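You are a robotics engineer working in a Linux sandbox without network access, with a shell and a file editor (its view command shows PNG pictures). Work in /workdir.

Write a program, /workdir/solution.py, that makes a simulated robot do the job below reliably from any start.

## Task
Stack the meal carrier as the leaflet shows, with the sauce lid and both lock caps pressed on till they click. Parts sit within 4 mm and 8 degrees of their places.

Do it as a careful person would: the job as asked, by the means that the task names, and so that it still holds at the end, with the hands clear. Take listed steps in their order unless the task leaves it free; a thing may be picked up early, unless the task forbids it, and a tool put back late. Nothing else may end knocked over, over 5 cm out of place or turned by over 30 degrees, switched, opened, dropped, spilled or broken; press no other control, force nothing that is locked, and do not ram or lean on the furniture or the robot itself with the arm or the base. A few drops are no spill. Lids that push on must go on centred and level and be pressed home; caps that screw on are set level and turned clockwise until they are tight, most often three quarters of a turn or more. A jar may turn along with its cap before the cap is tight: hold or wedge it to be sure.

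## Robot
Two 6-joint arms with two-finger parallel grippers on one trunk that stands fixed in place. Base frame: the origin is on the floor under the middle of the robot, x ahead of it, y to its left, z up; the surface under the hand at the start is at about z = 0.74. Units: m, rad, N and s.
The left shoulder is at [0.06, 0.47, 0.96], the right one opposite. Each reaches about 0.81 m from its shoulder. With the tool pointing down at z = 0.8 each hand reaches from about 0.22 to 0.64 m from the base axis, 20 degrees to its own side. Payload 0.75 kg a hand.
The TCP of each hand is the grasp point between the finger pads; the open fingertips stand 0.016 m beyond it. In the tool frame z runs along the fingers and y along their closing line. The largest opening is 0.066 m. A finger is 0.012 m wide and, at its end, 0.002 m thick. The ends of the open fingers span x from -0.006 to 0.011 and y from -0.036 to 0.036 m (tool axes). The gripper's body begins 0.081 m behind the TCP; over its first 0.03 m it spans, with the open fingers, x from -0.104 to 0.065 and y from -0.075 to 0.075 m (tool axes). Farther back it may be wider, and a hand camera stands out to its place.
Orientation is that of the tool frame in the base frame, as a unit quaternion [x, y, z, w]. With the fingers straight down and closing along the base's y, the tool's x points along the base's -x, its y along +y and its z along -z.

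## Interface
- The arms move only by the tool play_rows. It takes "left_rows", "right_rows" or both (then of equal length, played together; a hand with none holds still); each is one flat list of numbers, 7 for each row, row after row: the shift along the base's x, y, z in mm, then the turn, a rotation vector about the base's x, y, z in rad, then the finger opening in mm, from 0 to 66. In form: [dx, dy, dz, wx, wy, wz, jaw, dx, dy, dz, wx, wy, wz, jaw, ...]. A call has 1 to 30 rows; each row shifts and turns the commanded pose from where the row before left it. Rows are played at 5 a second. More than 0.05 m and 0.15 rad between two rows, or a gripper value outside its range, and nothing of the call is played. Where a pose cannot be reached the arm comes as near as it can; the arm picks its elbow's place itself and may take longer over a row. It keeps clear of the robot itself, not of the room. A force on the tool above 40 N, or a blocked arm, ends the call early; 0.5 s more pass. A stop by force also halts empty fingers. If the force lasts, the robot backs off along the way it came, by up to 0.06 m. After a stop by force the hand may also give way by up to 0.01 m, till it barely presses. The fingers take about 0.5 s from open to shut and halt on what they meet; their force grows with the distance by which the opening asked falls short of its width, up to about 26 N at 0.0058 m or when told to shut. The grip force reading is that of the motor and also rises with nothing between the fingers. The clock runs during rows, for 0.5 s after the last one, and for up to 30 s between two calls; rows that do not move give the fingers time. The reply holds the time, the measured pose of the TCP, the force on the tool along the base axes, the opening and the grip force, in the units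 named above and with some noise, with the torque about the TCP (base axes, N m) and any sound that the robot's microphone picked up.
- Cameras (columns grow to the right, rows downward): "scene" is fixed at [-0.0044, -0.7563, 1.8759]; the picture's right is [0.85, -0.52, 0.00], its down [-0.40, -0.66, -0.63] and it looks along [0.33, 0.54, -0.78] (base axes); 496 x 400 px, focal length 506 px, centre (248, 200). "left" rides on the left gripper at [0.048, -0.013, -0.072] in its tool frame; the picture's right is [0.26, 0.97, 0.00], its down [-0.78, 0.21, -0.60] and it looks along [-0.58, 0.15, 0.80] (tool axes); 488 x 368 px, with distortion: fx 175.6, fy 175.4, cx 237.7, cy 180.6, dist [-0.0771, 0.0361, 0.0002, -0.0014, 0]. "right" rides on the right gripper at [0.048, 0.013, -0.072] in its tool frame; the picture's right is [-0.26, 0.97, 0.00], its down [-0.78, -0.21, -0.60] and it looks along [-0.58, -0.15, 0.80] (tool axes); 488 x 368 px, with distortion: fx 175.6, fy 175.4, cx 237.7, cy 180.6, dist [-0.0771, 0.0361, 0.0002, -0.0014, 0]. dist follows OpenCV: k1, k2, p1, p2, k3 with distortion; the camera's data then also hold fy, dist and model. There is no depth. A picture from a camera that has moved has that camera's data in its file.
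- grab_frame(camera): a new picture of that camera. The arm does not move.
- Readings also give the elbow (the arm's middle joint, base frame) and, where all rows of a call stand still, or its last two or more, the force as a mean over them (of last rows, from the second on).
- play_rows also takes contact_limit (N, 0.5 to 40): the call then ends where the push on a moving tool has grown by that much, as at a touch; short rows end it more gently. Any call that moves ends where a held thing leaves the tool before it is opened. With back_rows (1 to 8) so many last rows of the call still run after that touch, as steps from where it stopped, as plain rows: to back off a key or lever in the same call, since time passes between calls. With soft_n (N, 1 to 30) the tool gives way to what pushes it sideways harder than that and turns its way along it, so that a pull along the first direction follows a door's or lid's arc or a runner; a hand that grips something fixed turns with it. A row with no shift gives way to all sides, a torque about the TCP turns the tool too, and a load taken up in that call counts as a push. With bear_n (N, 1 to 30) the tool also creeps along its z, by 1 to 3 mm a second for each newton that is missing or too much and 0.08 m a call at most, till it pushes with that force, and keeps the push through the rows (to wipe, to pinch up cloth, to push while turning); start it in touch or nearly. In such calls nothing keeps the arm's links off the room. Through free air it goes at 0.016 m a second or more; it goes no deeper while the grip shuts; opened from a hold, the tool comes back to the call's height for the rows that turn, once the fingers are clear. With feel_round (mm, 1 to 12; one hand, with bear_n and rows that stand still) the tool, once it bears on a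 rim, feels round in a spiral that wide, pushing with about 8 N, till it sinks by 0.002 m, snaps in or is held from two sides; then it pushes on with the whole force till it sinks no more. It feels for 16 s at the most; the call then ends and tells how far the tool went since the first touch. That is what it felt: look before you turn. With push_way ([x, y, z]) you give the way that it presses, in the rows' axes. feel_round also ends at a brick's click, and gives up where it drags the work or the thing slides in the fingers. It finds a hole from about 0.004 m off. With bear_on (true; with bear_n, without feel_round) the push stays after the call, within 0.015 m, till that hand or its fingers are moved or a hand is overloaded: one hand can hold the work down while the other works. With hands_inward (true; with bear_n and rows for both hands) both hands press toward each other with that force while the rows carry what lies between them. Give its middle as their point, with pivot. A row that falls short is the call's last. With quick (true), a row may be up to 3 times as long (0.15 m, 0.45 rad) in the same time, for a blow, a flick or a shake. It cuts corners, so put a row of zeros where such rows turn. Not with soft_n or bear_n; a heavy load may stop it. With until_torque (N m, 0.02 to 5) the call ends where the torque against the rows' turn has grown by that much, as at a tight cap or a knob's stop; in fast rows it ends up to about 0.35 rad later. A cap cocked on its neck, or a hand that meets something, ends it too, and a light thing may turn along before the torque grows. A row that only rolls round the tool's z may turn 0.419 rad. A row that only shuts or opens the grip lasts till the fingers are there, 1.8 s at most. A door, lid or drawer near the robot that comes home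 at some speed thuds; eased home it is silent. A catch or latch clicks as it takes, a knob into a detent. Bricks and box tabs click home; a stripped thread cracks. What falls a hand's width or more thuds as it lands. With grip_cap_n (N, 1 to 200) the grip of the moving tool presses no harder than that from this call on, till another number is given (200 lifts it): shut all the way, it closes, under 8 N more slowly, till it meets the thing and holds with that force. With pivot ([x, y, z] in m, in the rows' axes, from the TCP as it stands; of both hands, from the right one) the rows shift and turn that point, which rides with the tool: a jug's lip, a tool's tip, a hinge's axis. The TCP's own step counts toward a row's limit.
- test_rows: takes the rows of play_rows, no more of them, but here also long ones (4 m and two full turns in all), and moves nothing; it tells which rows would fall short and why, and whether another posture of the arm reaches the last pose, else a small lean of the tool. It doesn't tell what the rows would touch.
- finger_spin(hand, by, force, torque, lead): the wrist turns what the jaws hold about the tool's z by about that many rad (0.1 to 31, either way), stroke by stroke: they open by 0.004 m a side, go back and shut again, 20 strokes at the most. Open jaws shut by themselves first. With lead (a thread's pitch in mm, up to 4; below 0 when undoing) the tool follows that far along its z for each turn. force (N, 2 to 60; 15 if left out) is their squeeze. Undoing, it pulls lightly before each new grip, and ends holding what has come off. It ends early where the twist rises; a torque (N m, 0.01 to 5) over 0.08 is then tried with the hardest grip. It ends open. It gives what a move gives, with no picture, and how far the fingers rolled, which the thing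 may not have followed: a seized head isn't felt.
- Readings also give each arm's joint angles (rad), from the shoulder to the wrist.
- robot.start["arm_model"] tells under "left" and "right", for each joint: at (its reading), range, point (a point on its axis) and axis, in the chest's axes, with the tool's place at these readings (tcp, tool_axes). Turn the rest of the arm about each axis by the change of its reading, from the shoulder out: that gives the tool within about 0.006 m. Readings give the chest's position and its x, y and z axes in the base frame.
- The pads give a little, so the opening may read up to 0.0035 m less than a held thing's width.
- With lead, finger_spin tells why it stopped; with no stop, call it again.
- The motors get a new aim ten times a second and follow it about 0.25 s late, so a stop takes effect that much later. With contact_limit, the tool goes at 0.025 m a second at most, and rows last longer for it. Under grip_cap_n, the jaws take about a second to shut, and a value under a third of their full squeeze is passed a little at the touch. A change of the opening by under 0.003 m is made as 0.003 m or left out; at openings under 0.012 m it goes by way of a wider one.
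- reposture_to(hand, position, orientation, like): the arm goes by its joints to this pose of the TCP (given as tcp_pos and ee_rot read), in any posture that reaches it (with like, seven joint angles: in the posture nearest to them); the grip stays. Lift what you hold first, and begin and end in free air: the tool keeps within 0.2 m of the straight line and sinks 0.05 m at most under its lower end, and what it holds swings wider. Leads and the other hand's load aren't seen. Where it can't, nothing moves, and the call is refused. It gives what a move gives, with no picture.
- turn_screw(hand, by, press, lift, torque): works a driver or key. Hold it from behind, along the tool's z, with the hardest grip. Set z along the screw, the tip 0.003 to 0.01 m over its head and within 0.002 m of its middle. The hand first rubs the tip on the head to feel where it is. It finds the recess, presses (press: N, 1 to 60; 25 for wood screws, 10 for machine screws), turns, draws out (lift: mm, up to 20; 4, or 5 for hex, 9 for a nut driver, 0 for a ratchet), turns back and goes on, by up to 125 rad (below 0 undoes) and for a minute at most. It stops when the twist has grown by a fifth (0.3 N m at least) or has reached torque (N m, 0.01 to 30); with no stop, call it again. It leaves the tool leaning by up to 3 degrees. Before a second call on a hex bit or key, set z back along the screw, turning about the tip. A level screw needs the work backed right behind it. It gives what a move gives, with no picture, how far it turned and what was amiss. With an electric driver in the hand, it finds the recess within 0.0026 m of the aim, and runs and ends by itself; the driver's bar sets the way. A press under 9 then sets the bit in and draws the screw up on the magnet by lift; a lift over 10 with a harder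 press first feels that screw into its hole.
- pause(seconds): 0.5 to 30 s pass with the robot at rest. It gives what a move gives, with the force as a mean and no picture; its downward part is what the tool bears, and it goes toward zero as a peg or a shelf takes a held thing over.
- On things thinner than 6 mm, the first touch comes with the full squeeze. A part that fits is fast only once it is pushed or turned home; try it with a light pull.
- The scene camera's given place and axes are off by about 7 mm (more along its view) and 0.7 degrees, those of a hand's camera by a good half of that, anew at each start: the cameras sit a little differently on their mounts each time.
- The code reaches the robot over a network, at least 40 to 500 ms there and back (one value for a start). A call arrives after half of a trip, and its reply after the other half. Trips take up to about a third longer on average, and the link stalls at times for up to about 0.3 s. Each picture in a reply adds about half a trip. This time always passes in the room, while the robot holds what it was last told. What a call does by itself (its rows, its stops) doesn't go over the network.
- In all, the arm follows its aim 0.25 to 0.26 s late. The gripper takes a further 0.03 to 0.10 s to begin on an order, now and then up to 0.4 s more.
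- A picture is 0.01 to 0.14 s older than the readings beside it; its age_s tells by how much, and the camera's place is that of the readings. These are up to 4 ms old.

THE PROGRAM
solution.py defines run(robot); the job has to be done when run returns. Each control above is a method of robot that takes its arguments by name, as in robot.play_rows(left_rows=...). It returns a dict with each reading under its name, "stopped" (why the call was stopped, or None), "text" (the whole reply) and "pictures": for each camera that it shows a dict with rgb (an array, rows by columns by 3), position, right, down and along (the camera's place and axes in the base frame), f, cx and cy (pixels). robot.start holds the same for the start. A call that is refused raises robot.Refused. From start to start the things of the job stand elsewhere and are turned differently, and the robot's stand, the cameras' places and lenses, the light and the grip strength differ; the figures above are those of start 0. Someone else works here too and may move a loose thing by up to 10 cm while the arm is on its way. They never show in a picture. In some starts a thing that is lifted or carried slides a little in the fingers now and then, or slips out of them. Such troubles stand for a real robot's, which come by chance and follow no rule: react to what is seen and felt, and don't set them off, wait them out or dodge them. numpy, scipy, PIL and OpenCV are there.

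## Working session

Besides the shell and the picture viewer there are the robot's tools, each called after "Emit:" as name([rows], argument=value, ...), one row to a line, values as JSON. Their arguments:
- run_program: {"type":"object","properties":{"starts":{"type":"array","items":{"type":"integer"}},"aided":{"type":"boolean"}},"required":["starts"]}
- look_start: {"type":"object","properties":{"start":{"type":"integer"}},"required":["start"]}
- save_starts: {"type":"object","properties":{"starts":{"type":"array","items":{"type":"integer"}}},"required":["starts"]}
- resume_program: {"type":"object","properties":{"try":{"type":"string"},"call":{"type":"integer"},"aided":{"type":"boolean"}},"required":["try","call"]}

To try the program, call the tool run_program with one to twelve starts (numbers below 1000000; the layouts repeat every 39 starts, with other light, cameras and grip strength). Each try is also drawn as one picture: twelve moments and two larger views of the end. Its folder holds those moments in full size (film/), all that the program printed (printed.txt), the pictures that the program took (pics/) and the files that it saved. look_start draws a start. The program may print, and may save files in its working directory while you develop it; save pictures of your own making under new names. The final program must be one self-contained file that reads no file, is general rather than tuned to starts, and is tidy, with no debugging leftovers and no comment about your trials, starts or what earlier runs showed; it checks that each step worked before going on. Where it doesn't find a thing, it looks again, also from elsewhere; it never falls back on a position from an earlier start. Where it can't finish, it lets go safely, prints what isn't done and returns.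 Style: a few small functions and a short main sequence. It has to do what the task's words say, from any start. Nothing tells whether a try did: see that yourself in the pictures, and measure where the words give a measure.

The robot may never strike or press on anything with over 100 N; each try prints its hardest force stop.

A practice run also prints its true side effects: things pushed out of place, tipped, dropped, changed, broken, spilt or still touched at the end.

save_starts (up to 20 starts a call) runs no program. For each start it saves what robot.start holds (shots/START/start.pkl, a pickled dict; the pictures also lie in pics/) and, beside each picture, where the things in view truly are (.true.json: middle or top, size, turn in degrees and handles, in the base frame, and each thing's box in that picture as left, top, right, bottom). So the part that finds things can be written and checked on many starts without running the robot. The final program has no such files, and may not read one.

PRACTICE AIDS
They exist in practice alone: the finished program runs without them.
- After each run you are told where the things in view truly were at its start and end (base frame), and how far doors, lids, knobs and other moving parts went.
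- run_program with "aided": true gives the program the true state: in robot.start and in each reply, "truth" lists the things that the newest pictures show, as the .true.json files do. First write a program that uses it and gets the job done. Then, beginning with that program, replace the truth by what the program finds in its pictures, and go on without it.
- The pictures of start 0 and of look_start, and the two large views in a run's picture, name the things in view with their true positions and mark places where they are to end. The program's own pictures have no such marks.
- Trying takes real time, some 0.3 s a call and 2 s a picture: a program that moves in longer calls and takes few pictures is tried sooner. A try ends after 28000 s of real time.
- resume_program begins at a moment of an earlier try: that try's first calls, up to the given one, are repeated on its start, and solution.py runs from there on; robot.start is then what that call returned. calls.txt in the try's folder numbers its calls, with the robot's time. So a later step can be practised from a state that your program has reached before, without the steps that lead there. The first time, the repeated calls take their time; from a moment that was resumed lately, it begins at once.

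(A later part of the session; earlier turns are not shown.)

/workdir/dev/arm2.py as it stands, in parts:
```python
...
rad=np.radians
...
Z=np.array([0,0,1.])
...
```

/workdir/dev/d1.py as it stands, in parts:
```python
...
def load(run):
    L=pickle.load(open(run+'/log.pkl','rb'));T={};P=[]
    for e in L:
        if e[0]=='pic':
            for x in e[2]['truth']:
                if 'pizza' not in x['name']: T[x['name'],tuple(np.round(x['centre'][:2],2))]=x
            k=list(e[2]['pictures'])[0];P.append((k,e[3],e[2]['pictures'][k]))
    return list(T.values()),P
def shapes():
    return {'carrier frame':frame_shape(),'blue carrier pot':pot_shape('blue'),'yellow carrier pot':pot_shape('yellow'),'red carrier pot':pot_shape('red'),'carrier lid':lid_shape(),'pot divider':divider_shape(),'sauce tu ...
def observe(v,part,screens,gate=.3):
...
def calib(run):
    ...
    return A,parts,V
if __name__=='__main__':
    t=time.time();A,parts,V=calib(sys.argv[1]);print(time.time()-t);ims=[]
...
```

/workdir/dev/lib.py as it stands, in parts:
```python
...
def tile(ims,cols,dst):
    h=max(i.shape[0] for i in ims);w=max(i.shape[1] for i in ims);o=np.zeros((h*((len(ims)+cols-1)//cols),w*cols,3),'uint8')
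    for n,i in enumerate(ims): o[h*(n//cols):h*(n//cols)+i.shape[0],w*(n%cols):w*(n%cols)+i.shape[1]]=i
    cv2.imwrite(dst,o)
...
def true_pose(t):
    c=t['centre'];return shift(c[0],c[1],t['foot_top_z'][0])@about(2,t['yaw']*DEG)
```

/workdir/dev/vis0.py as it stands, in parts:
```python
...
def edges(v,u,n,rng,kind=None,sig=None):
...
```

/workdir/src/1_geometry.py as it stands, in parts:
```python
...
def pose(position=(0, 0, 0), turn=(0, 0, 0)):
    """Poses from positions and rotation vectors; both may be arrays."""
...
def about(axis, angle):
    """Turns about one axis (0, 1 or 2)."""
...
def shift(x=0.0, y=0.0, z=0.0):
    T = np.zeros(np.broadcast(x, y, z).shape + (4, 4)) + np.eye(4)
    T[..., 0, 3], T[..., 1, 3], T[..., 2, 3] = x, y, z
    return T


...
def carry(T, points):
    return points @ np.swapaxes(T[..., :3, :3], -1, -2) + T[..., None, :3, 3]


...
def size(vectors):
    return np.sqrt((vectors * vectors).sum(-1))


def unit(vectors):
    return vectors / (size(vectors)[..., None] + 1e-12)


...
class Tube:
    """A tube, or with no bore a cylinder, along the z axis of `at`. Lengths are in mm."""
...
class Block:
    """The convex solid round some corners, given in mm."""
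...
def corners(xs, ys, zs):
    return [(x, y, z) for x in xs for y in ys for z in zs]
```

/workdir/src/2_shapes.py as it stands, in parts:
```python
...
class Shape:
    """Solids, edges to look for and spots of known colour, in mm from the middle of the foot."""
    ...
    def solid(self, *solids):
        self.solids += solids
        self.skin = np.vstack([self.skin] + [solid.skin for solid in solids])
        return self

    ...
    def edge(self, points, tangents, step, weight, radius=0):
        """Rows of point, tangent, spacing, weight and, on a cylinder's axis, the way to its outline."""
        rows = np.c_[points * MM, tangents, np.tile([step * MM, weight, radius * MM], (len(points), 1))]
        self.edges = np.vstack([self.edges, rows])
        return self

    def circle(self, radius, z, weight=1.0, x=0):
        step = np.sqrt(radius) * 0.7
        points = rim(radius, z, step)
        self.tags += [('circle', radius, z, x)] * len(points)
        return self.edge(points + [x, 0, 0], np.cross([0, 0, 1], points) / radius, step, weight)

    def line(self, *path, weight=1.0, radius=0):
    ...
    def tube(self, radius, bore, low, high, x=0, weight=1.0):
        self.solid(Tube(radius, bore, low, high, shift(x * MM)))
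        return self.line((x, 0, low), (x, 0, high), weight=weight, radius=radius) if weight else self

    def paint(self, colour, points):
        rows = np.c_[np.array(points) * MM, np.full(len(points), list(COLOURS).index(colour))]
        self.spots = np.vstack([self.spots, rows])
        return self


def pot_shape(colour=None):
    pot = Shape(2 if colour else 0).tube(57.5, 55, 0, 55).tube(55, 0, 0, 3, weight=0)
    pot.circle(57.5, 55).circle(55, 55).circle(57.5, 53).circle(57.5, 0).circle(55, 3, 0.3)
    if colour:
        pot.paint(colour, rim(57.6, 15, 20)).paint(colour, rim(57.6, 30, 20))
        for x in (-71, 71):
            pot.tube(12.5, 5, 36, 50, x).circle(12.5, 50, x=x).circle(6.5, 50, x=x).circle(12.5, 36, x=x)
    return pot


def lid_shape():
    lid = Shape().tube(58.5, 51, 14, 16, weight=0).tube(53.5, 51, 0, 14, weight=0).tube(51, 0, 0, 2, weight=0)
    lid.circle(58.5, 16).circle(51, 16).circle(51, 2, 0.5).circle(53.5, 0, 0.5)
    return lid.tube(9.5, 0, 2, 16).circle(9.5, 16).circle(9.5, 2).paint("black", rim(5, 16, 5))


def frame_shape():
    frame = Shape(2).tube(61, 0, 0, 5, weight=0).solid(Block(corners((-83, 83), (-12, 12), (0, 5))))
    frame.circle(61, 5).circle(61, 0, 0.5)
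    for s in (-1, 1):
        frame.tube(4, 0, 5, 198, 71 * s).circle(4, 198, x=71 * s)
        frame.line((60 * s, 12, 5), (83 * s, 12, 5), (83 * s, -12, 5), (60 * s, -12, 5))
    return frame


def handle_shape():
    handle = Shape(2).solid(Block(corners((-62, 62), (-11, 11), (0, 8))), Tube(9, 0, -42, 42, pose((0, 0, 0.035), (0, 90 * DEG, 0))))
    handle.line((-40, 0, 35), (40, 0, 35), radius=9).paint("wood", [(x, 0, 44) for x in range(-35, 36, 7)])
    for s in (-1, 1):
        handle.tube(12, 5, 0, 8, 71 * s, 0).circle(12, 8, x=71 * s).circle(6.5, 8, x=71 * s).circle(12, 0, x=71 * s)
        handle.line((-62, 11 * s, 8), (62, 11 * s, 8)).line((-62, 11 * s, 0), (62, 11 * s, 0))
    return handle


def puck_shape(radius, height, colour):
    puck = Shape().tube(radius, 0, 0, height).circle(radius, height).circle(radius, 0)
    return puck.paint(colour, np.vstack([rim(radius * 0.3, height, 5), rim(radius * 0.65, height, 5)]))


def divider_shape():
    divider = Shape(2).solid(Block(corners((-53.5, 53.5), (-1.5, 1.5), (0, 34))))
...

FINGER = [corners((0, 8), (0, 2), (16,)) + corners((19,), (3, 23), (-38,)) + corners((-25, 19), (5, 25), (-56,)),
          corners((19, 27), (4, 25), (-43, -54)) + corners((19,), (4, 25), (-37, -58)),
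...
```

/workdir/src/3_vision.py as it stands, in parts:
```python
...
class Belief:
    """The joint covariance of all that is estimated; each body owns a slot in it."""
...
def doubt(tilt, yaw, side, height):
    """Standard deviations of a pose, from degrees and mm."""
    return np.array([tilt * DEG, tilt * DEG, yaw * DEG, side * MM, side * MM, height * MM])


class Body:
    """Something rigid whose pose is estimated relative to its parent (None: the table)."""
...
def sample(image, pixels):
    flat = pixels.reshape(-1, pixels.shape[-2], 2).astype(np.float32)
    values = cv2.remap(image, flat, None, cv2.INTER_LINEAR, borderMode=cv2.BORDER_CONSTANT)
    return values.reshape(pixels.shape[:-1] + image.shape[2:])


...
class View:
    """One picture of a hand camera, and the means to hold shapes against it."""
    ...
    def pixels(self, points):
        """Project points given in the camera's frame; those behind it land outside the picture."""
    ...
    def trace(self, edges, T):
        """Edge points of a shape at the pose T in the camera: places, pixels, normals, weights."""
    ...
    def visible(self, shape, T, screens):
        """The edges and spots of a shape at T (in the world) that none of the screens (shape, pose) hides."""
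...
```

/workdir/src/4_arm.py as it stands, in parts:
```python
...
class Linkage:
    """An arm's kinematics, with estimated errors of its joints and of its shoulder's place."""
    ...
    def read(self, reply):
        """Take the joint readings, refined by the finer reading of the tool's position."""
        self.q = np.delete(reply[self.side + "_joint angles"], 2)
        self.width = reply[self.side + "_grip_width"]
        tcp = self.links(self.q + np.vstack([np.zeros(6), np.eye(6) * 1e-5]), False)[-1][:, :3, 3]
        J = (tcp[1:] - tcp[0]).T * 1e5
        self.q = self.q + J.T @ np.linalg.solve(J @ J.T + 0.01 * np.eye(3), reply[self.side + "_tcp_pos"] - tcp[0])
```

View /workdir/v/a.png

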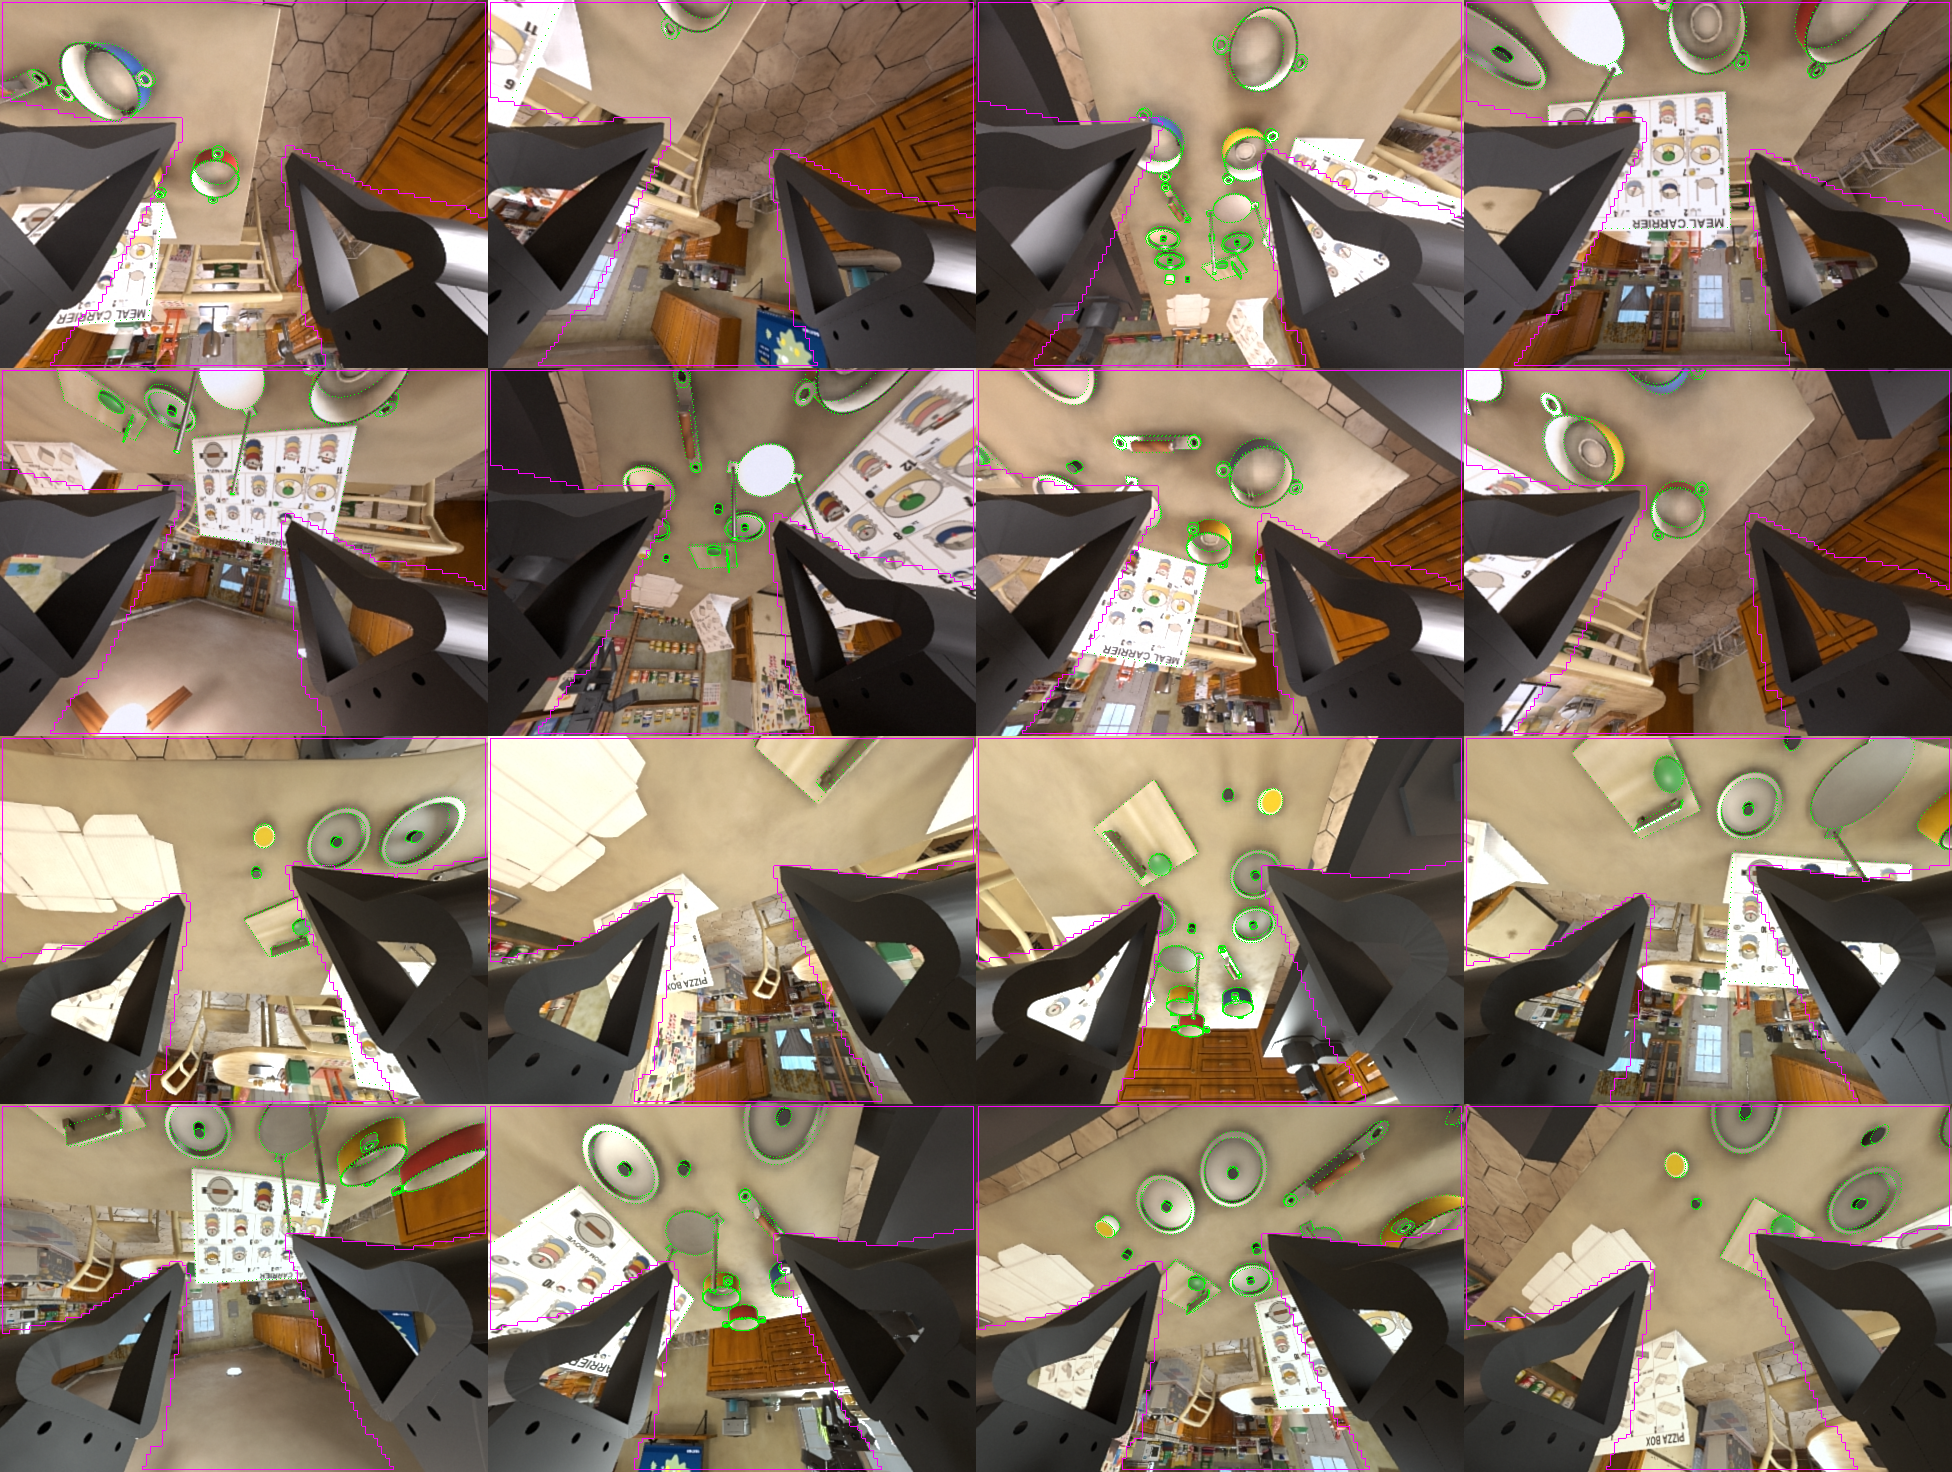

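```bash
cd /workdir; cat > dev/d2.py <<'E'
from d1 import *
# collect (view, name, relative pose, screens) for dimension fitting
out=[];SH=shapes();cal0=None
def keep(v,parts):
    out.append(dict(img=v.image.astype('f2'),free=v.free>0,tones=v.tones.astype('f2'),focal=v.focal,centre=v.centre,lens=v.lens,pose=v.pose,width=v.width,side=v.arm.side,mount=v.arm.camera.local,run=run,parts=[(p.name,p.pose(),v.res.get(p)) for p in parts]))
k=int(sys.argv[1])
for run in sorted(glob.glob('runs/019_*'))[k::2]:
    A,parts,V=calib(run)
    for v in V: keep(v,parts)
    print(run,*[(a.error[:6]/DEG).round(1) for a in A.values()],*[(a.error[6:9]/MM).round(1) for a in A.values()],*[(a.camera.local[:3,3]/MM-[48.4,12.8*a.sign,-72.2]).round(1) for a in A.values()],flush=True)
    if run.endswith('start0'): cal0=A
if k==0:
  for run in ['runs/%03d_start0'%i for i in range(8,19)]:
    L=pickle.load(open(run+'/log.pkl','rb'));last={}
    for e in L:
        if e[0]=='rows': last=[x for x in e if isinstance(x,dict)][0]
        if e[0]!='pic' or not last: continue
        s=list(e[2]['pictures'])[0]
        if s=='scene': continue
        b=Belief();a=Linkage(b,s);a.error[:9]=cal0[s].error[:9];a.camera.local=cal0[s].camera.local.copy();b.cov*=.12**2;a.read(last);v=View(a,e[2]['pictures'][s]);parts=[]
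        for t in e[2]['truth']:
            if t['name'] in SH and t['tilt']<=0: p=Body(b,true_pose(t),doubt(.3,.5,.4,.3));p.shape=SH[t['name']];p.name=t['name'];parts.append(p)
        scr=[(p.shape,p.pose()) for p in parts];v.res={p:observe(v,p,scr) for p in sorted(parts,key=lambda p:-len(p.shape.edges)) if 'leaf' not in p.name};v.pose=a.camera.pose();keep(v,parts)
pickle.dump(out,open(f'v/dims{k}.pkl','wb'));print(len(out))
E
python dev/d2.py 0 > v/o0 2>&1 & python dev/d2.py 1 > v/o1 2>&1; wait; cat v/o0 v/o1
```

```text
runs/019_start0 [ 0.7  0.3  0.4 -2.9 -2.5  0.9] [ 1.1  0.1 -0.2 -3.2  2.2 -3.9] [-7.1 -3.1  3.4] [ 7.1  2.7 -0.3] [-2.4  3.2 -4.4] [ 1.6  1.4 -1.5]
runs/019_start11 [ 0.  -0.3  0.7 -0.7  1.2  1.6] [-0.8 -0.2  0.   2.3  0.4  1.8] [ 4.9 -2.4  4.4] [ 0.2 -1.   2.1] [1.3 1.2 0.7] [-0.1  3.1  0.7]
runs/019_start17 [-0.8  0.4 -0.4  1.9  0.6 -0.6] [ 1.5  0.   0.3 -4.  -3.2  2.4] [-1.6  2.4  4.9] [-10.8   1.3   1.4] [-5.3  3.6  4.1] [ 0.  -1.  -6.9]
runs/019_start3 [ 0.7  0.3 -0.2 -4.2  0.4  1.1] [-0.7  0.5 -0.5  1.9 -2.3 -2.5] [-4.1 -9.2  1.4] [-10.   -1.    1.6] [-7.3  1.1  3.1] [-1.1 -1.6  2.5]
runs/019_start35 [-0.3  0.2  0.1 -0.2 -2.5  5. ] [ 0.1 -0.2 -0.  -0.1 -2.2  4.2] [-11.7  -3.3   6.4] [-8.4  0.7  0.7] [ 3.5 -2.   1.3] [ 5.9 -1.1 -7.1]
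runs/019_start7 [ 1.2  0.7 -0.6 -4.2  1.5 -0.3] [-1.6 -0.2 -0.   4.8 -0.3 -1. ] [ 2.9 -2.6 -0.8] [-1.6 -1.9 -1.1] [-9.  -1.7  6.3] [ 2.  -4.4 -1.9]
295
runs/019_start1 [-0.9  0.   0.2  0.7  0.5 -0.6] [ 0.2  0.  -0.3 -1.1  0.3 -1.4] [-2.1 -6.   5.5] [-0.4  3.  -2.6] [ 3.6 -1.7  1.9] [-7.2 -2.   2.2]
runs/019_start13 [-0.8  0.7 -0.6  0.   2.4 -0.9] [ 0.  -0.   0.3 -0.1  0.4 -0.8] [-2.2 -7.6  3.7] [2.2 0.3 2.5] [ 0.1  2.2 -2.3] [ 1.2 -1.1  1.4]
runs/019_start23 [-0.  -0.   0.2 -0.4 -0.1  1.8] [ 0.3  0.5 -0.3 -0.9 -0.9 -1.6] [-0.6 -1.5  3.2] [-3.3  1.2  4.4] [-0.6 -1.8  1.7] [-0.1 -0.9 -3. ]
runs/019_start31 [ 0.9  0.2 -0.1 -3.3 -1.   4.4] [ 0.3  0.2  0.1 -1.2  0.6 -1.7] [-4.3 -3.2  2.2] [1.  2.4 3.2] [-2.1 -0.7  3.8] [-1.2 -0.5  0.7]
runs/019_start5 [ 0.2  1.  -0.7 -0.8  1.4 -1.2] [-0.1 -0.2  0.2  0.5  2.6 -3.6] [1.3 1.1 5.3] [ 8.1 -0.6  2.4] [-2.  3.  1.] [-0.8  1.1  1.7]
runs/019_start9 [-1.   0.3  0.2  2.4  0.7 -0.6] [ 0.7  0.2 -0.1 -2.6 -1.6  1.5] [2.8 2.  8.5] [-6.7  3.3  0.4] [4.7 1.7 1. ] [ 0.3 -1.5 -4. ]
96
```

```bash
cd /workdir; cat > dev/d3.py <<'E'
from d1 import *
D=pickle.load(open('v/dims0.pkl','rb'))+pickle.load(open('v/dims1.pkl','rb'));SH=shapes()
def views():
    for d in D:
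        v=View.__new__(View);v.image=d['img'].astype('f');v.free=d['free'].astype('f');v.__dict__.update({k:d[k] for k in('focal','centre','lens','pose','width','side','mount','run','parts')});v.tones=d['tones'];yield v
def evidence(v,e,rel):
    _,px,n,w=v.trace(e,rel);g=size(sample(v.image,px+.5*n)-sample(v.image,px-.5*n));t=n[...,::-1]*[1,-1];h=size(sample(v.image,px+.5*t)-sample(v.image,px-.5*t))
    return np.sqrt(g+.3)-np.sqrt(h+.3)
def insts(match,dmax=.36):
    for v in views():
        scr=[(SH[n],T) for n,T,r in v.parts]
        for n,T,r in v.parts:
            if match in n and size(T[:3,3]-v.pose[:3,3])<dmax and (r and r[1]>.35 or 'leaf' in n): yield v,n,T,scr
def rzmap(match,rs,zs,xs=(0,),own=None,dmax=.36):
    M=np.zeros((len(zs),len(rs)));W=M+1e-9;R,Z=np.meshgrid(rs,zs)
    for v,n,T,scr in insts(match,dmax):
        rel=inv(v.pose)@T;wt=1/size(rel[:3,3])**3
        for x in xs:
          for r0,z0 in own:
            s=Shape().circle(r0,z0,x=x);s.edges=s.edges[::max(1,len(s.edges)//24)];e,_=v.visible(s,T,scr)
            if not len(e): continue
            near=np.argmin([np.hypot(R-a,Z-b) for a,b in own],0)==own.index((r0,z0));rad=unit(e[:,:3]*[1,1,0]-[x*MM,0,0])
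            E=np.tile(e,(near.sum(),1));E[:,:3]=(rad[None]*R[near][:,None,None]*MM+np.c_[0*Z[near]+x,0*Z[near],Z[near]][:,None]*MM).reshape(-1,3)
            ev=np.concatenate([evidence(v,E[i:i+30000],rel) for i in range(0,len(E),30000)]).reshape(-1,len(e));M[near]+=ev.sum(1)*wt;W[near]+=len(e)*wt
    M/=W;k=int(min(440/len(rs),400/len(zs)));im=cv2.applyColorMap(cv2.resize((np.clip(M/M.max(),0,1)*255).astype('uint8')[::-1],None,fx=k,fy=k,interpolation=0),cv2.COLORMAP_TURBO)
    from scipy.ndimage import maximum_filter
    pk=np.argwhere((M==maximum_filter(M,5))&(M>.3*M.max()));print(match,xs,[(float(rs[j].round(1)),float(zs[i].round(1)),float(M[i,j].round(2))) for i,j in pk],flush=True)
    cv2.putText(im,'%s r%g..%g z%g..%g'%(match,rs[0],rs[-1],zs[0],zs[-1]),(2,12),0,.45,(255,255,255));return im
if __name__=='__main__':
    ar=lambda a,b,s=.4:np.arange(a,b+.01,s)
    J=[('r pot',ar(51,61),ar(49,59),(0,),[(55,55),(57.5,55),(57.6,52)]),('r pot',ar(51,61),ar(-3,7),(0,),[(57.5,0),(55,3)]),('r pot',ar(3,15),ar(44,56),(-71,71),[(12.5,50),(6.5,50)]),('r pot',ar(8,16),ar(30,42),(-71,71),[(12.5,36)]),
    ('yellow',ar(17,29),ar(1,17),(0,),[(22,12)]),('carrier lid',ar(47,61),ar(10,20),(0,),[(51,16),(58.5,16)]),('carrier lid',ar(47,57),ar(-2,8),(0,),[(51,2),(53.5,0)]),('carrier lid',ar(5,13),ar(-1,19),(0,),[(9.5,16),(9.5,2)]),
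    ('tub',ar(14,24),ar(-2,32),(0,),[(20,28),(20,0)]),('sauce lid',ar(19,27),ar(-2,14),(0,),[(23.5,10),(23.5,0)]),('cap',ar(6,14),ar(-2,24),(0,),[(10,21),(10,0)]),('frame',ar(57,65),ar(-2,8),(0,),[(61,5),(61,0)]),('handle',ar(3,15),ar(-2,14),(-71,71),[(12,8),(6.5,8),(12,0)]),('frame',ar(1,7),ar(192,202),(-71,71),[(4,198)])]
    k=int(sys.argv[1]);tile([rzmap(*j) for j in J[k::2]],4,f'v/{"ab"[k]}.png')
E
python dev/d3.py 0 > v/o0 2>&1 & python dev/d3.py 1 > v/o1 2>&1; wait; cat v/o0 v/o1; python -c "
import cv2,numpy as np
a,b=cv2.imread('v/a.png'),cv2.imread('v/b.png');w=max(a.shape[1],b.shape[1]);cv2.imwrite('v/a.png',np.vstack([np.pad(x,((0,0),(0,w-x.shape[1]),(0,0))) for x in(a,b)]))"
```

```text
r pot (0,) [(55.4, 53.4, 2.08), (57.4, 53.4, 2.51), (57.4, 54.6, 2.19)]
r pot (-71, 71) [(9.4, 48.4, 0.65), (7.0, 50.4, 1.44), (12.6, 50.4, 1.49), (9.4, 53.6, 0.81)]
yellow (0,) [(21.8, 1.8, 0.75), (19.8, 4.2, 0.61), (23.0, 4.2, 0.7), (25.8, 5.0, 0.9), (17.8, 6.2, 0.41), (21.4, 7.4, 0.81), (19.4, 9.4, 0.49), (25.4, 9.4, 1.1), (22.6, 11.8, 0.76), (24.2, 13.8, 0.67), (21.4, 17.0, 0.49)]
carrier lid (0,) [(47.0, -2.0, 0.58), (51.4, -2.0, 1.26), (56.6, -2.0, 0.52), (57.0, -0.8, 0.53), (57.0, 1.2, 0.52), (49.4, 2.0, 1.23), (53.4, 2.4, 1.47), (53.0, 8.0, 0.77)]
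tub (0,) [(20.0, 1.2, 2.13), (20.4, 8.4, 1.06), (20.4, 10.4, 1.07), (20.4, 12.4, 0.98), (18.0, 28.0, 2.13), (20.0, 28.0, 2.3)]
cap (0,) [(9.6, -0.4, 3.1), (9.6, 18.8, 1.55), (8.0, 20.4, 1.67)]
handle (-71, 71) [(8.2, -2.0, 0.6), (11.4, -0.4, 0.83), (6.6, 8.0, 0.89), (11.8, 8.0, 0.95)]
r pot (0,) [(57.0, -1.8, 2.09), (57.4, 0.2, 2.15)]
r pot (-71, 71) [(12.4, 38.8, 0.87)]
carrier lid (0,) [(53.4, 10.0, 0.83), (58.6, 15.6, 1.71), (51.4, 16.0, 2.28)]
carrier lid (0,) [(8.6, 1.8, 2.77), (8.2, 15.4, 1.8)]
sauce lid (0,) [(22.6, -1.2, 1.49), (23.4, -0.0, 1.42), (19.0, 0.8, 0.53), (20.6, 4.8, 0.73), (23.4, 9.2, 1.6)]
frame (0,) [(57.0, -1.2, 1.36), (57.8, 2.4, 1.38), (61.0, 2.4, 1.71), (61.0, 4.8, 1.59), (58.2, 7.6, 1.17)]
frame (-71, 71) [(2.2, 198.8, 0.73)]
```

View /workdir/v/a.png

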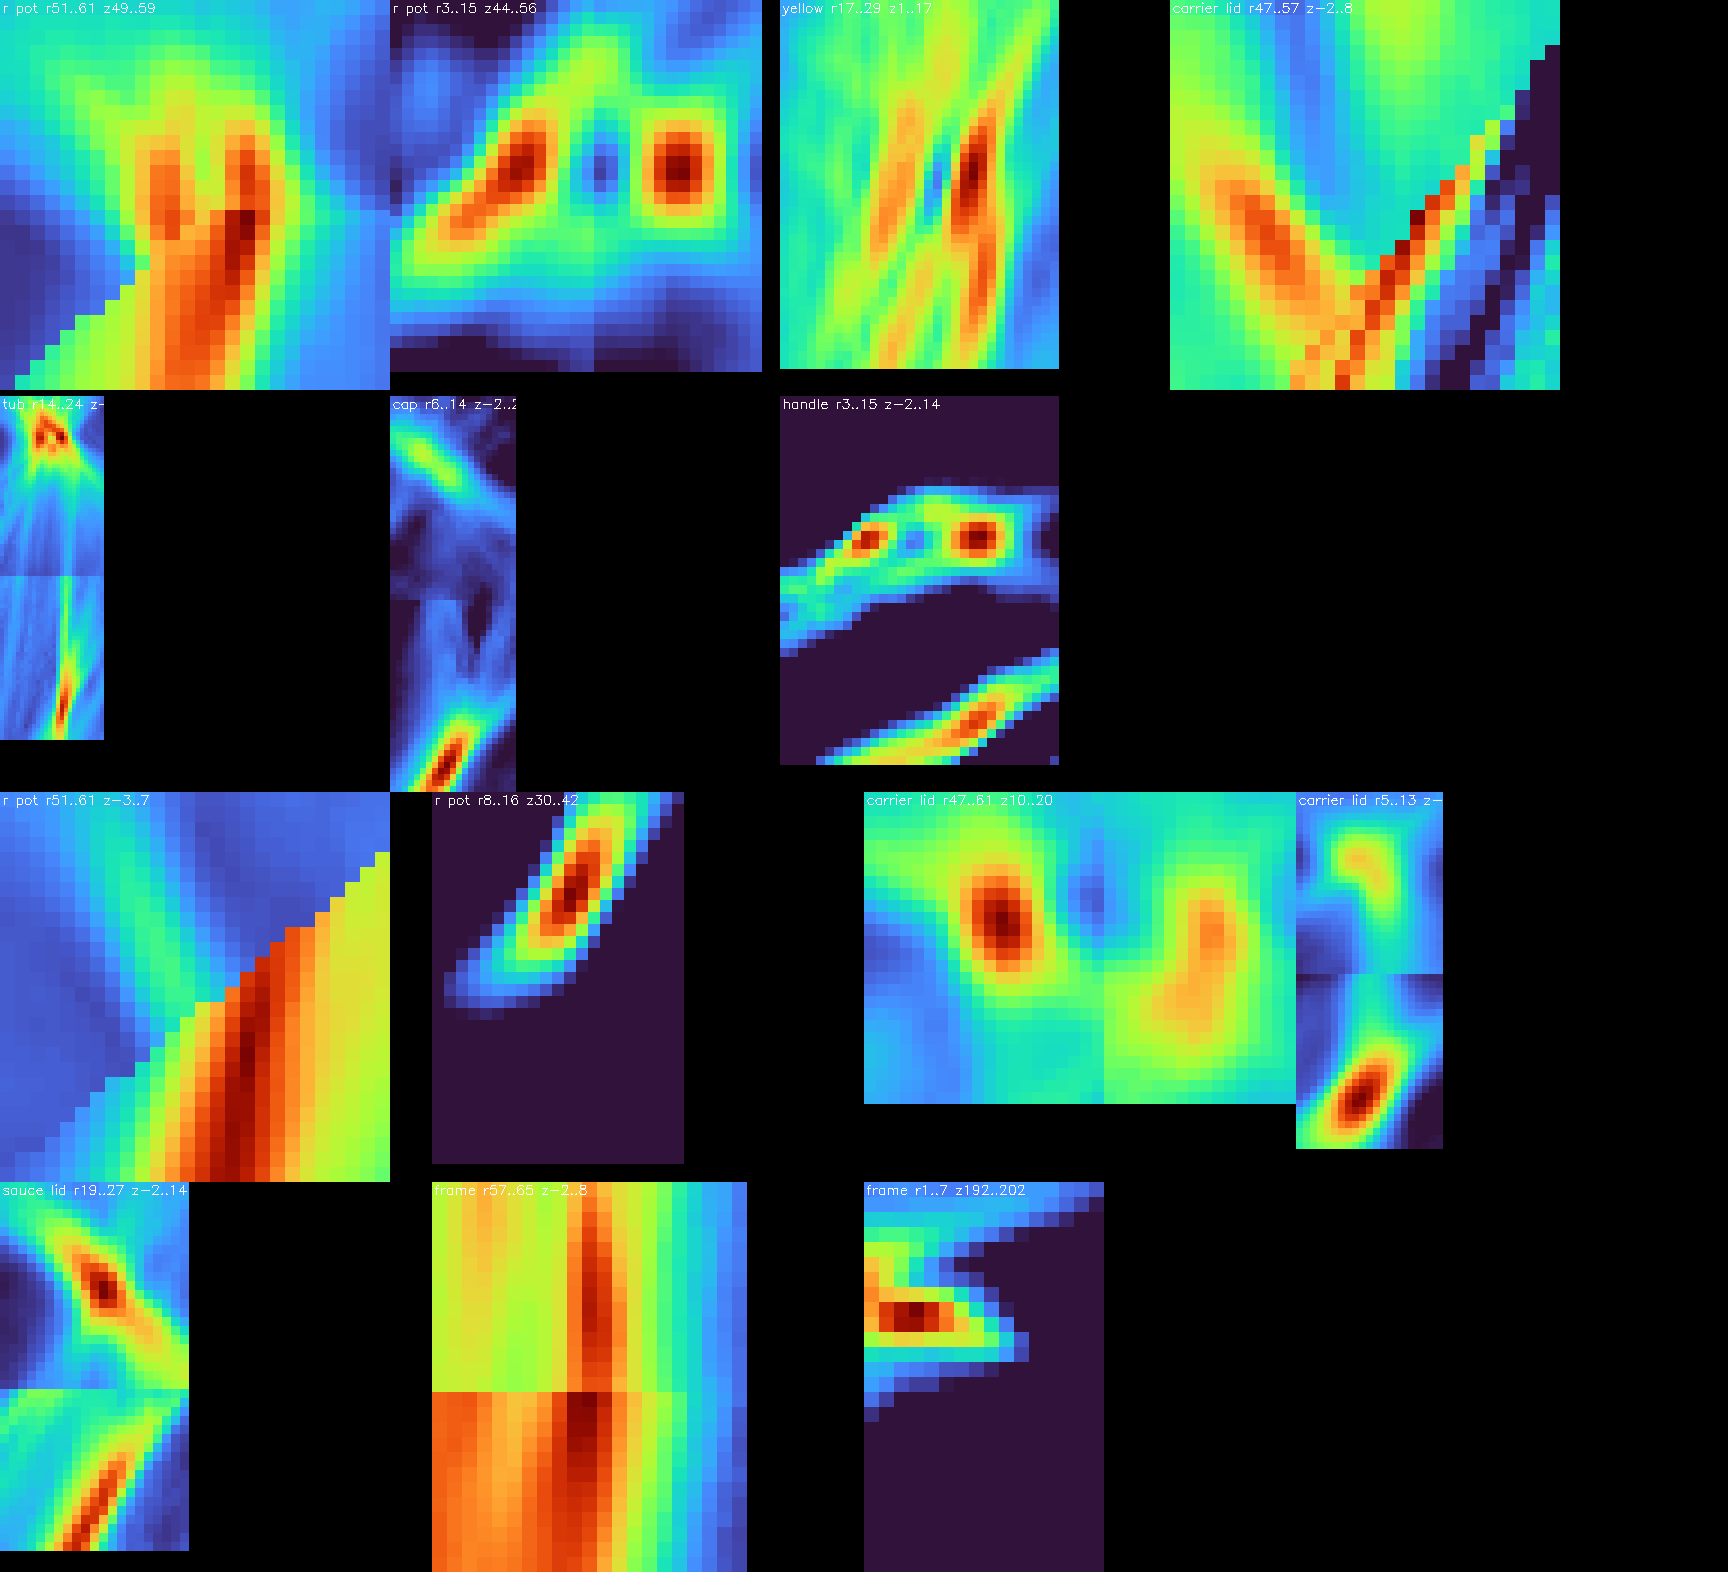

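```bash
cd /workdir; cat > dev/d4.py <<'E'
from d3 import *
from scipy.ndimage import maximum_filter
def linemap(tag,match,a,b,u,w,us,ws,radius=0,mirror=((1,1,1),),dmax=.4):
    U,Wd=np.meshgrid(us,ws);M=0;N=1e-9
    for v,n,T,scr in insts(match,dmax):
        rel=inv(v.pose)@T;wt=1/size(rel[:3,3])**2
        for m in np.array(mirror):
            s=Shape().line(a*m,b*m,radius=radius);e,_=v.visible(s,T,scr)
            if not len(e): continue
            E=np.tile(e,(U.size,1,1))
            if u=='r': E[...,8]=np.sign(E[...,8])*U.reshape(-1,1)*MM
            else: E[...,u]=U.reshape(-1,1)*MM*m[u]
            E[...,w]=Wd.reshape(-1,1)*MM*m[w];E=E.reshape(-1,9)
            M=M+np.concatenate([evidence(v,E[i:i+30000],rel) for i in range(0,len(E),30000)]).reshape(-1,len(e)).sum(1)*wt;N+=len(e)*wt
    M=(M/N).reshape(U.shape);pk=np.argwhere((M==maximum_filter(M,5))&(M>.5*M.max()));print(tag,[(float(us[j].round(1)),float(ws[i].round(1)),float(M[i,j].round(2))) for i,j in pk][:8],flush=True)
ar=lambda a,b,s=.4:np.arange(a,b+.01,s);Y=((1,1,1),(1,-1,1));X=((1,1,1),(-1,1,1));XY=X+((1,-1,1),(-1,-1,1))
J=[('strap top','handle',(-60,11,8),(60,11,8),1,2,ar(7,14),ar(3,11),0,Y),('strap bot','handle',(-60,11,0),(60,11,0),1,2,ar(7,14),ar(-2,3),0,Y),('wood','handle',(-38,0,35),(38,0,35),'r',2,ar(6,12),ar(30,40),9),
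('woodend','handle',(42,-4,44),(42,4,44),0,2,ar(34,48),ar(42,45),0,X),('rod','frame',(71,0,20),(71,0,190),'r',0,ar(2.4,6,.2),ar(69,73,.2),4,X),('tabside','frame',(63,12,5),(83,12,5),1,2,ar(7,15),ar(2,8),0,XY),('tabend','frame',(83,-10,5),(83,10,5),0,2,ar(79,87),ar(2,8),0,X),
('div top','divider',(-50,1.5,34),(50,1.5,34),1,2,ar(-4,4,.25),ar(30,38),0,Y),('div end','divider',(53.5,1.5,3),(53.5,1.5,33),0,1,ar(50,57),ar(-3,3),0,XY),('boardx','board',(75,-70,9),(75,70,9),0,2,ar(72,78),ar(5,12),0,X),('boardy','board',(-70,80,9),(70,80,9),1,2,ar(77,83),ar(5,12),0,Y),
('leafbot','leaflet',(-200,-96,0),(200,-96,0),1,2,ar(-104,-88,1),ar(-2,10,1),0,((1,1,1),),.7),('leaftop','leaflet',(-200,37,265),(200,37,265),1,2,ar(20,60,1),ar(255,275,1),0,((1,1,1),),.7)]
if sys.argv[1]=='0':
    for j in J: linemap(*j)
else:
    SH['meal carrier leaflet'].paint('white',[(x,-97+133*t,265*t) for x in np.linspace(-200,200,14) for t in(.03,.2,.35,.5,.65,.8,.98)])
    SH['pot divider'].paint('white',[(x,0,34) for x in range(-40,41,10)])
    for n in SH:
        if not len(SH[n].spots): continue
        C=[]
        for v,_,T,scr in insts(n,.55):
            e,s=v.visible(SH[n],T,scr)
            if len(s): C.append(sample(v.tones.astype('f'),v.pixels(carry(inv(v.pose)@T,s[:,:3]))))
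        C=np.vstack(C);print(n,len(C),*[np.percentile(C[:,k],[5,25,50,75,95]).round(2) for k in range(3)])
    C=np.vstack([sample(v.tones.astype('f'),px)[sample(v.free,px)>.99] for v in views() if '019' in v.run for px in [v.pixels(carry(inv(v.pose),TABLE_POINTS))]]);print('table',*[np.percentile(C[:,k],[5,25,50,75,95]).round(2) for k in range(3)])
E
python dev/d4.py 0 > v/o0 2>&1 & python dev/d4.py 1 > v/o1 2>&1; wait; cat v/o0 v/o1
```

```text
strap top [(8.2, 5.0, 1.09), (11.4, 7.0, 1.88)]
strap bot [(7.8, -1.6, 1.46), (11.0, 0.4, 1.62), (7.0, 2.8, 0.85)]
wood [(6.0, 32.0, 1.38), (10.8, 32.8, 1.53), (8.8, 35.2, 2.49), (6.0, 38.0, 1.43)]
woodend [(34.8, 42.4, 1.17), (37.2, 44.8, 0.68)]
rod [(2.4, 69.6, 1.52), (3.8, 71.2, 1.77), (2.4, 73.0, 1.53)]
tabside [(12.2, 4.8, 1.83)]
tabend [(84.2, 2.8, 1.34), (83.4, 4.0, 1.31)]
div top [(-1.8, 34.0, 2.64), (1.8, 34.0, 2.64)]
div end [(53.6, -1.4, 1.8), (53.6, 1.8, 1.97)]
boardx [(75.2, 8.6, 2.14)]
boardy [(81.4, 5.0, 1.09), (80.2, 9.0, 1.95)]
leafbot [(-95.0, 3.0, 2.23)]
leaftop [(54.0, 267.0, 2.49)]
blue carrier pot 1822 [-1.04 -0.73 -0.35 -0.06  0.15] [-0.54 -0.34 -0.19 -0.08 -0.02] [0.09 0.22 0.39 0.55 0.64]
yellow carrier pot 2276 [-0.73 -0.45 -0.17  0.11  0.46] [-0.09  0.03  0.11  0.2   0.26] [-1.13 -0.91 -0.61 -0.33 -0.05]
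red carrier pot 1054 [-1.   -0.76 -0.47 -0.29 -0.09] [0.02 0.25 0.52 0.79 0.89] [-0.11 -0.06 -0.01  0.02  0.07]
carrier lid 2196 [-0.94 -0.79 -0.66 -0.48 -0.19] [-0.09 -0.06 -0.04 -0.02  0.06] [0.03 0.12 0.15 0.17 0.19]
pot divider 627 [-0.14 -0.02  0.21  0.37  0.5 ] [-0.16 -0.1  -0.06 -0.03 -0.  ] [0.01 0.07 0.12 0.16 0.22]
sauce tub 1531 [-0.39 -0.02  0.05  0.12  0.27] [-0.11  0.02  0.04  0.06  0.1 ] [-1.07 -0.95 -0.81 -0.58 -0.09]
carrier handle 971 [-0.5  -0.33 -0.21 -0.01  0.25] [-0.01  0.09  0.21  0.27  0.3 ] [-0.23 -0.17 -0.11 -0.03  0.09]
sauce lid 1813 [-0.59 -0.29 -0.19 -0.07  0.16] [-0.72 -0.65 -0.58 -0.49 -0.32] [-0.41 -0.36 -0.3  -0.21 -0.04]
lock cap 1489 [-0.92 -0.75 -0.58 -0.44 -0.2 ] [-0.08 -0.06 -0.04 -0.02  0.02] [0.04 0.1  0.14 0.17 0.19]
meal carrier leaflet 2004 [-0.06  0.29  0.39  0.49  0.69] [-0.18 -0.12 -0.09 -0.06  0.01] [-0.17  0.09  0.15  0.2   0.24]
table [-0.59 -0.14 -0.    0.08  0.26] [-0.08 -0.02 -0.    0.01  0.09] [-0.08 -0.02  0.    0.03  0.14]
```

```bash
cd /workdir; python - <<'E'
s=open('src/2_shapes.py').read()
a=s.index('def pot_shape');b=s.index('FINGER =')
s=s[:a]+'''def pot_shape(colour=None):
    pot = Shape(2 if colour else 0).tube(57.4, 55.2, 0, 54.8).tube(55.2, 0, 0, 3, weight=0)
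    pot.circle(57.4, 54.8).circle(55.2, 54.8).circle(57.4, 0).circle(55.2, 3, 0.3)
    if colour:
        pot.paint(colour, np.vstack([rim(57.6, 15, 20), rim(57.6, 30, 20)]))
        for x in (-71, 71):
            pot.tube(12.5, 5, 38.5, 50.4, x).circle(12.5, 50.4, x=x).circle(7, 50.4, x=x).circle(12.5, 38.5, x=x)
    if colour == "blue":
        pot.solid(*(Block(corners((-5.5, 5.5), (46 * s, 55 * s), (3, 42))) for s in (-1, 1)))
    if colour == "yellow":
        pot.tube(25.4, 22, 3, 9.4, weight=0).circle(25.4, 9.4, 0.5)
    return pot


def lid_shape():
    lid = Shape().tube(58.6, 51.4, 14, 16, weight=0).tube(53, 50.5, 0, 14, weight=0).tube(51, 0, 0, 2, weight=0)
    lid.circle(58.6, 15.8).circle(51.4, 16).circle(49.4, 2, 0.5)
    return lid.tube(8.6, 0, 2, 15.6).circle(8.4, 15.5).circle(8.6, 2).paint("black", rim(5, 15.6, 5))


def frame_shape():
    frame = Shape(2).tube(61, 0, 0, 5, weight=0).solid(Block(corners((-83, 83), (-12, 12), (0, 5))))
    frame.circle(61, 4.8).circle(61, 0, 0.5)
    for s in (-1, 1):
        frame.tube(3.9, 0, 5, 197, 71 * s).circle(3, 198, x=71 * s)
        frame.line((60 * s, 12, 4.8), (83.3 * s, 12, 4.8), (83.3 * s, -12, 4.8), (60 * s, -12, 4.8))
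    return frame


def handle_shape():
    handle = Shape(2).solid(Block(corners((-62, 62), (-11.2, 11.2), (0, 7))),
                            Tube(8.8, 0, -37, 37, shift(z=0.0352) @ about(1, 90 * DEG)))
    handle.line((-35, 0, 35.2), (35, 0, 35.2), radius=8.8).paint("wood", corners(range(-30, 31, 6), [0], [44]))
    for s in (-1, 1):
        handle.solid(Block(corners((35 * s, 38 * s), (-8, 8), (7, 40))))
        handle.tube(12, 5, 0, 8, 71 * s, 0).circle(12, 8, x=71 * s).circle(6.6, 8, x=71 * s).circle(12, 0, x=71 * s)
        handle.line((-62, 11.3 * s, 7), (62, 11.3 * s, 7)).line((-62, 11.2 * s, 0), (62, 11.2 * s, 0))
    return handle


def puck_shape(radius, height, colour, top):
    """A plain cylinder; `top` is the radius of its upper edge."""
    puck = Shape().tube(radius, 0, 0, height).circle(top, height).circle(radius, 0)
    return puck.paint(colour, np.vstack([rim(radius * 0.3, height, 5), rim(radius * 0.65, height, 5)]))


def divider_shape(x=0, y=0, z=0, shape=None):
    divider = (shape or Shape(2)).solid(Block(np.add(corners((-53.5, 53.5), (-1.6, 1.6), (0, 34)), (x, y, z))))
    for face in (-1.6, 1.6):
        outline = [(-53.5, face, 0), (-53.5, face, 34), (53.5, face, 34), (53.5, face, 0), (-53.5, face, 0)]
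        divider.line(*np.add(outline, (x, y, z)))
    return divider


def board_shape():
    board = Shape(1).solid(Block(corners((-75, 75), (-80, 80), (0, 9))))
    board.solid(*(Block(corners((x - 7, x + 7), (y - 3, y + 3), (9, 23))) for x in (-40, 40) for y in (45, 55)))
    for z, weight in ((0, 0.5), (9, 1)):
        board.line((-75, -80, z), (75, -80, z), (75, 80, z), (-75, 80, z), (-75, -80, z), weight=weight)
    return board


def leaflet_shape():
    face = [(-210, -96, 2), (210, -96, 2), (210, 53, 265), (-210, 53, 265)]
    leaflet = Shape(1).solid(Block(face + corners((-210, 210), (-92,), (0,)) + corners((-210, 210), (57,), (263,)), 8))
    leaflet.solid(Block(corners((-210, 210), (-90, 96), (0,)) + corners((-210, 210), (54,), (250,)), 10))
    marks = [(x, -97 + 149 * t, 2 + 263 * t) for x in range(-190, 191, 38) for t in (0.05, 0.95)]
    return leaflet.line(*face, face[0]).paint("white", marks)


# Mean and spread of brightness, red and blue, as logarithms against the table's colour.
COLOURS = {"black": ((-0.7, -0.04, 0.14), (0.3, 0.08, 0.09)),
           "blue": ((-0.4, -0.3, 0.48), (0.6, 0.17, 0.2)),
           "yellow": ((-0.1, 0.1, -0.8), (0.5, 0.15, 0.3)),
           "red": ((-0.5, 0.65, 0), (0.6, 0.25, 0.15)),
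           "green": ((-0.2, -0.58, -0.3), (0.5, 0.17, 0.15)),
           "wood": ((-0.25, 0.24, -0.13), (0.35, 0.09, 0.1)),
           "white": ((0.42, -0.09, 0.16), (0.22, 0.07, 0.08))}

'''+s[b:]
open('src/2_shapes.py','w').write(s)
s=open('dev/d1.py').read()
s=s.replace("puck_shape(20,28,'yellow')","puck_shape(20,28,'yellow',20).circle(18,28)").replace("puck_shape(23.5,10,'green')","puck_shape(23.4,9.4,'green',23.4)").replace("puck_shape(10,21,'black')","puck_shape(9.7,20.4,'black',8.8)")
open('dev/d1.py','w').write(s)
E
cat > dev/d5.py <<'E'
from d3 import *
ims=[]
def show(match,n,pt=(0,0,0),half=.075,extra=None,skip=1):
    c=[]
    for v,nm,T,scr in insts(match,.3):
        rel=inv(v.pose)@T;p=carry(rel,np.array([pt])*MM);px=v.pixels(p)[0]
        if sample(v.free,px[None])[0]>.99: c.append((size(p[0]),len(c),v,nm,T,scr,px))
    c.sort(key=lambda x:x[:2])
    for d,_,v,nm,T,scr,px in c[::skip][:n]:
        h=int(half/d*175);k=190/h;M=np.float32([[k,0,190-k*px[0]],[0,k,190-k*px[1]]]);im=cv2.warpAffine(np.clip(((v.image/100)**2-.02)*255,0,255).astype('uint8')[...,::-1],M,(380,380),flags=cv2.INTER_CUBIC);rel=inv(v.pose)@T
        e,_=v.visible(SH[nm],T,scr);P=v.trace(e,rel)[1]
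        for p in P*k+M[:,2]: cv2.circle(im,tuple(p.round().astype(int).tolist()),1,(0,255,0),-1)
        if extra is not None:
            for p in v.pixels(carry(rel,np.array(extra)*MM))*k+M[:,2]: cv2.circle(im,tuple(p.round().astype(int).tolist()),2,(0,0,255),-1)
        ims.append(im)
rib=corners((-5.5,5.5),(46,55,-46,-55),(3,42))
show('blue',3,(0,50,25),.035,rib,2);show('blue',2,(0,-50,25),.035,rib,3);show('board',5,(0,50,20),.07,corners((-47,-33,33,47),(42,58),(23,)),2);show('handle',3,(0,0,20),.09,None,2);show('cap',2,(0,0,10),.025,None,3)
tile(ims,5,'v/a.png')
E
python dev/d5.py
```

```text
(no output)
```

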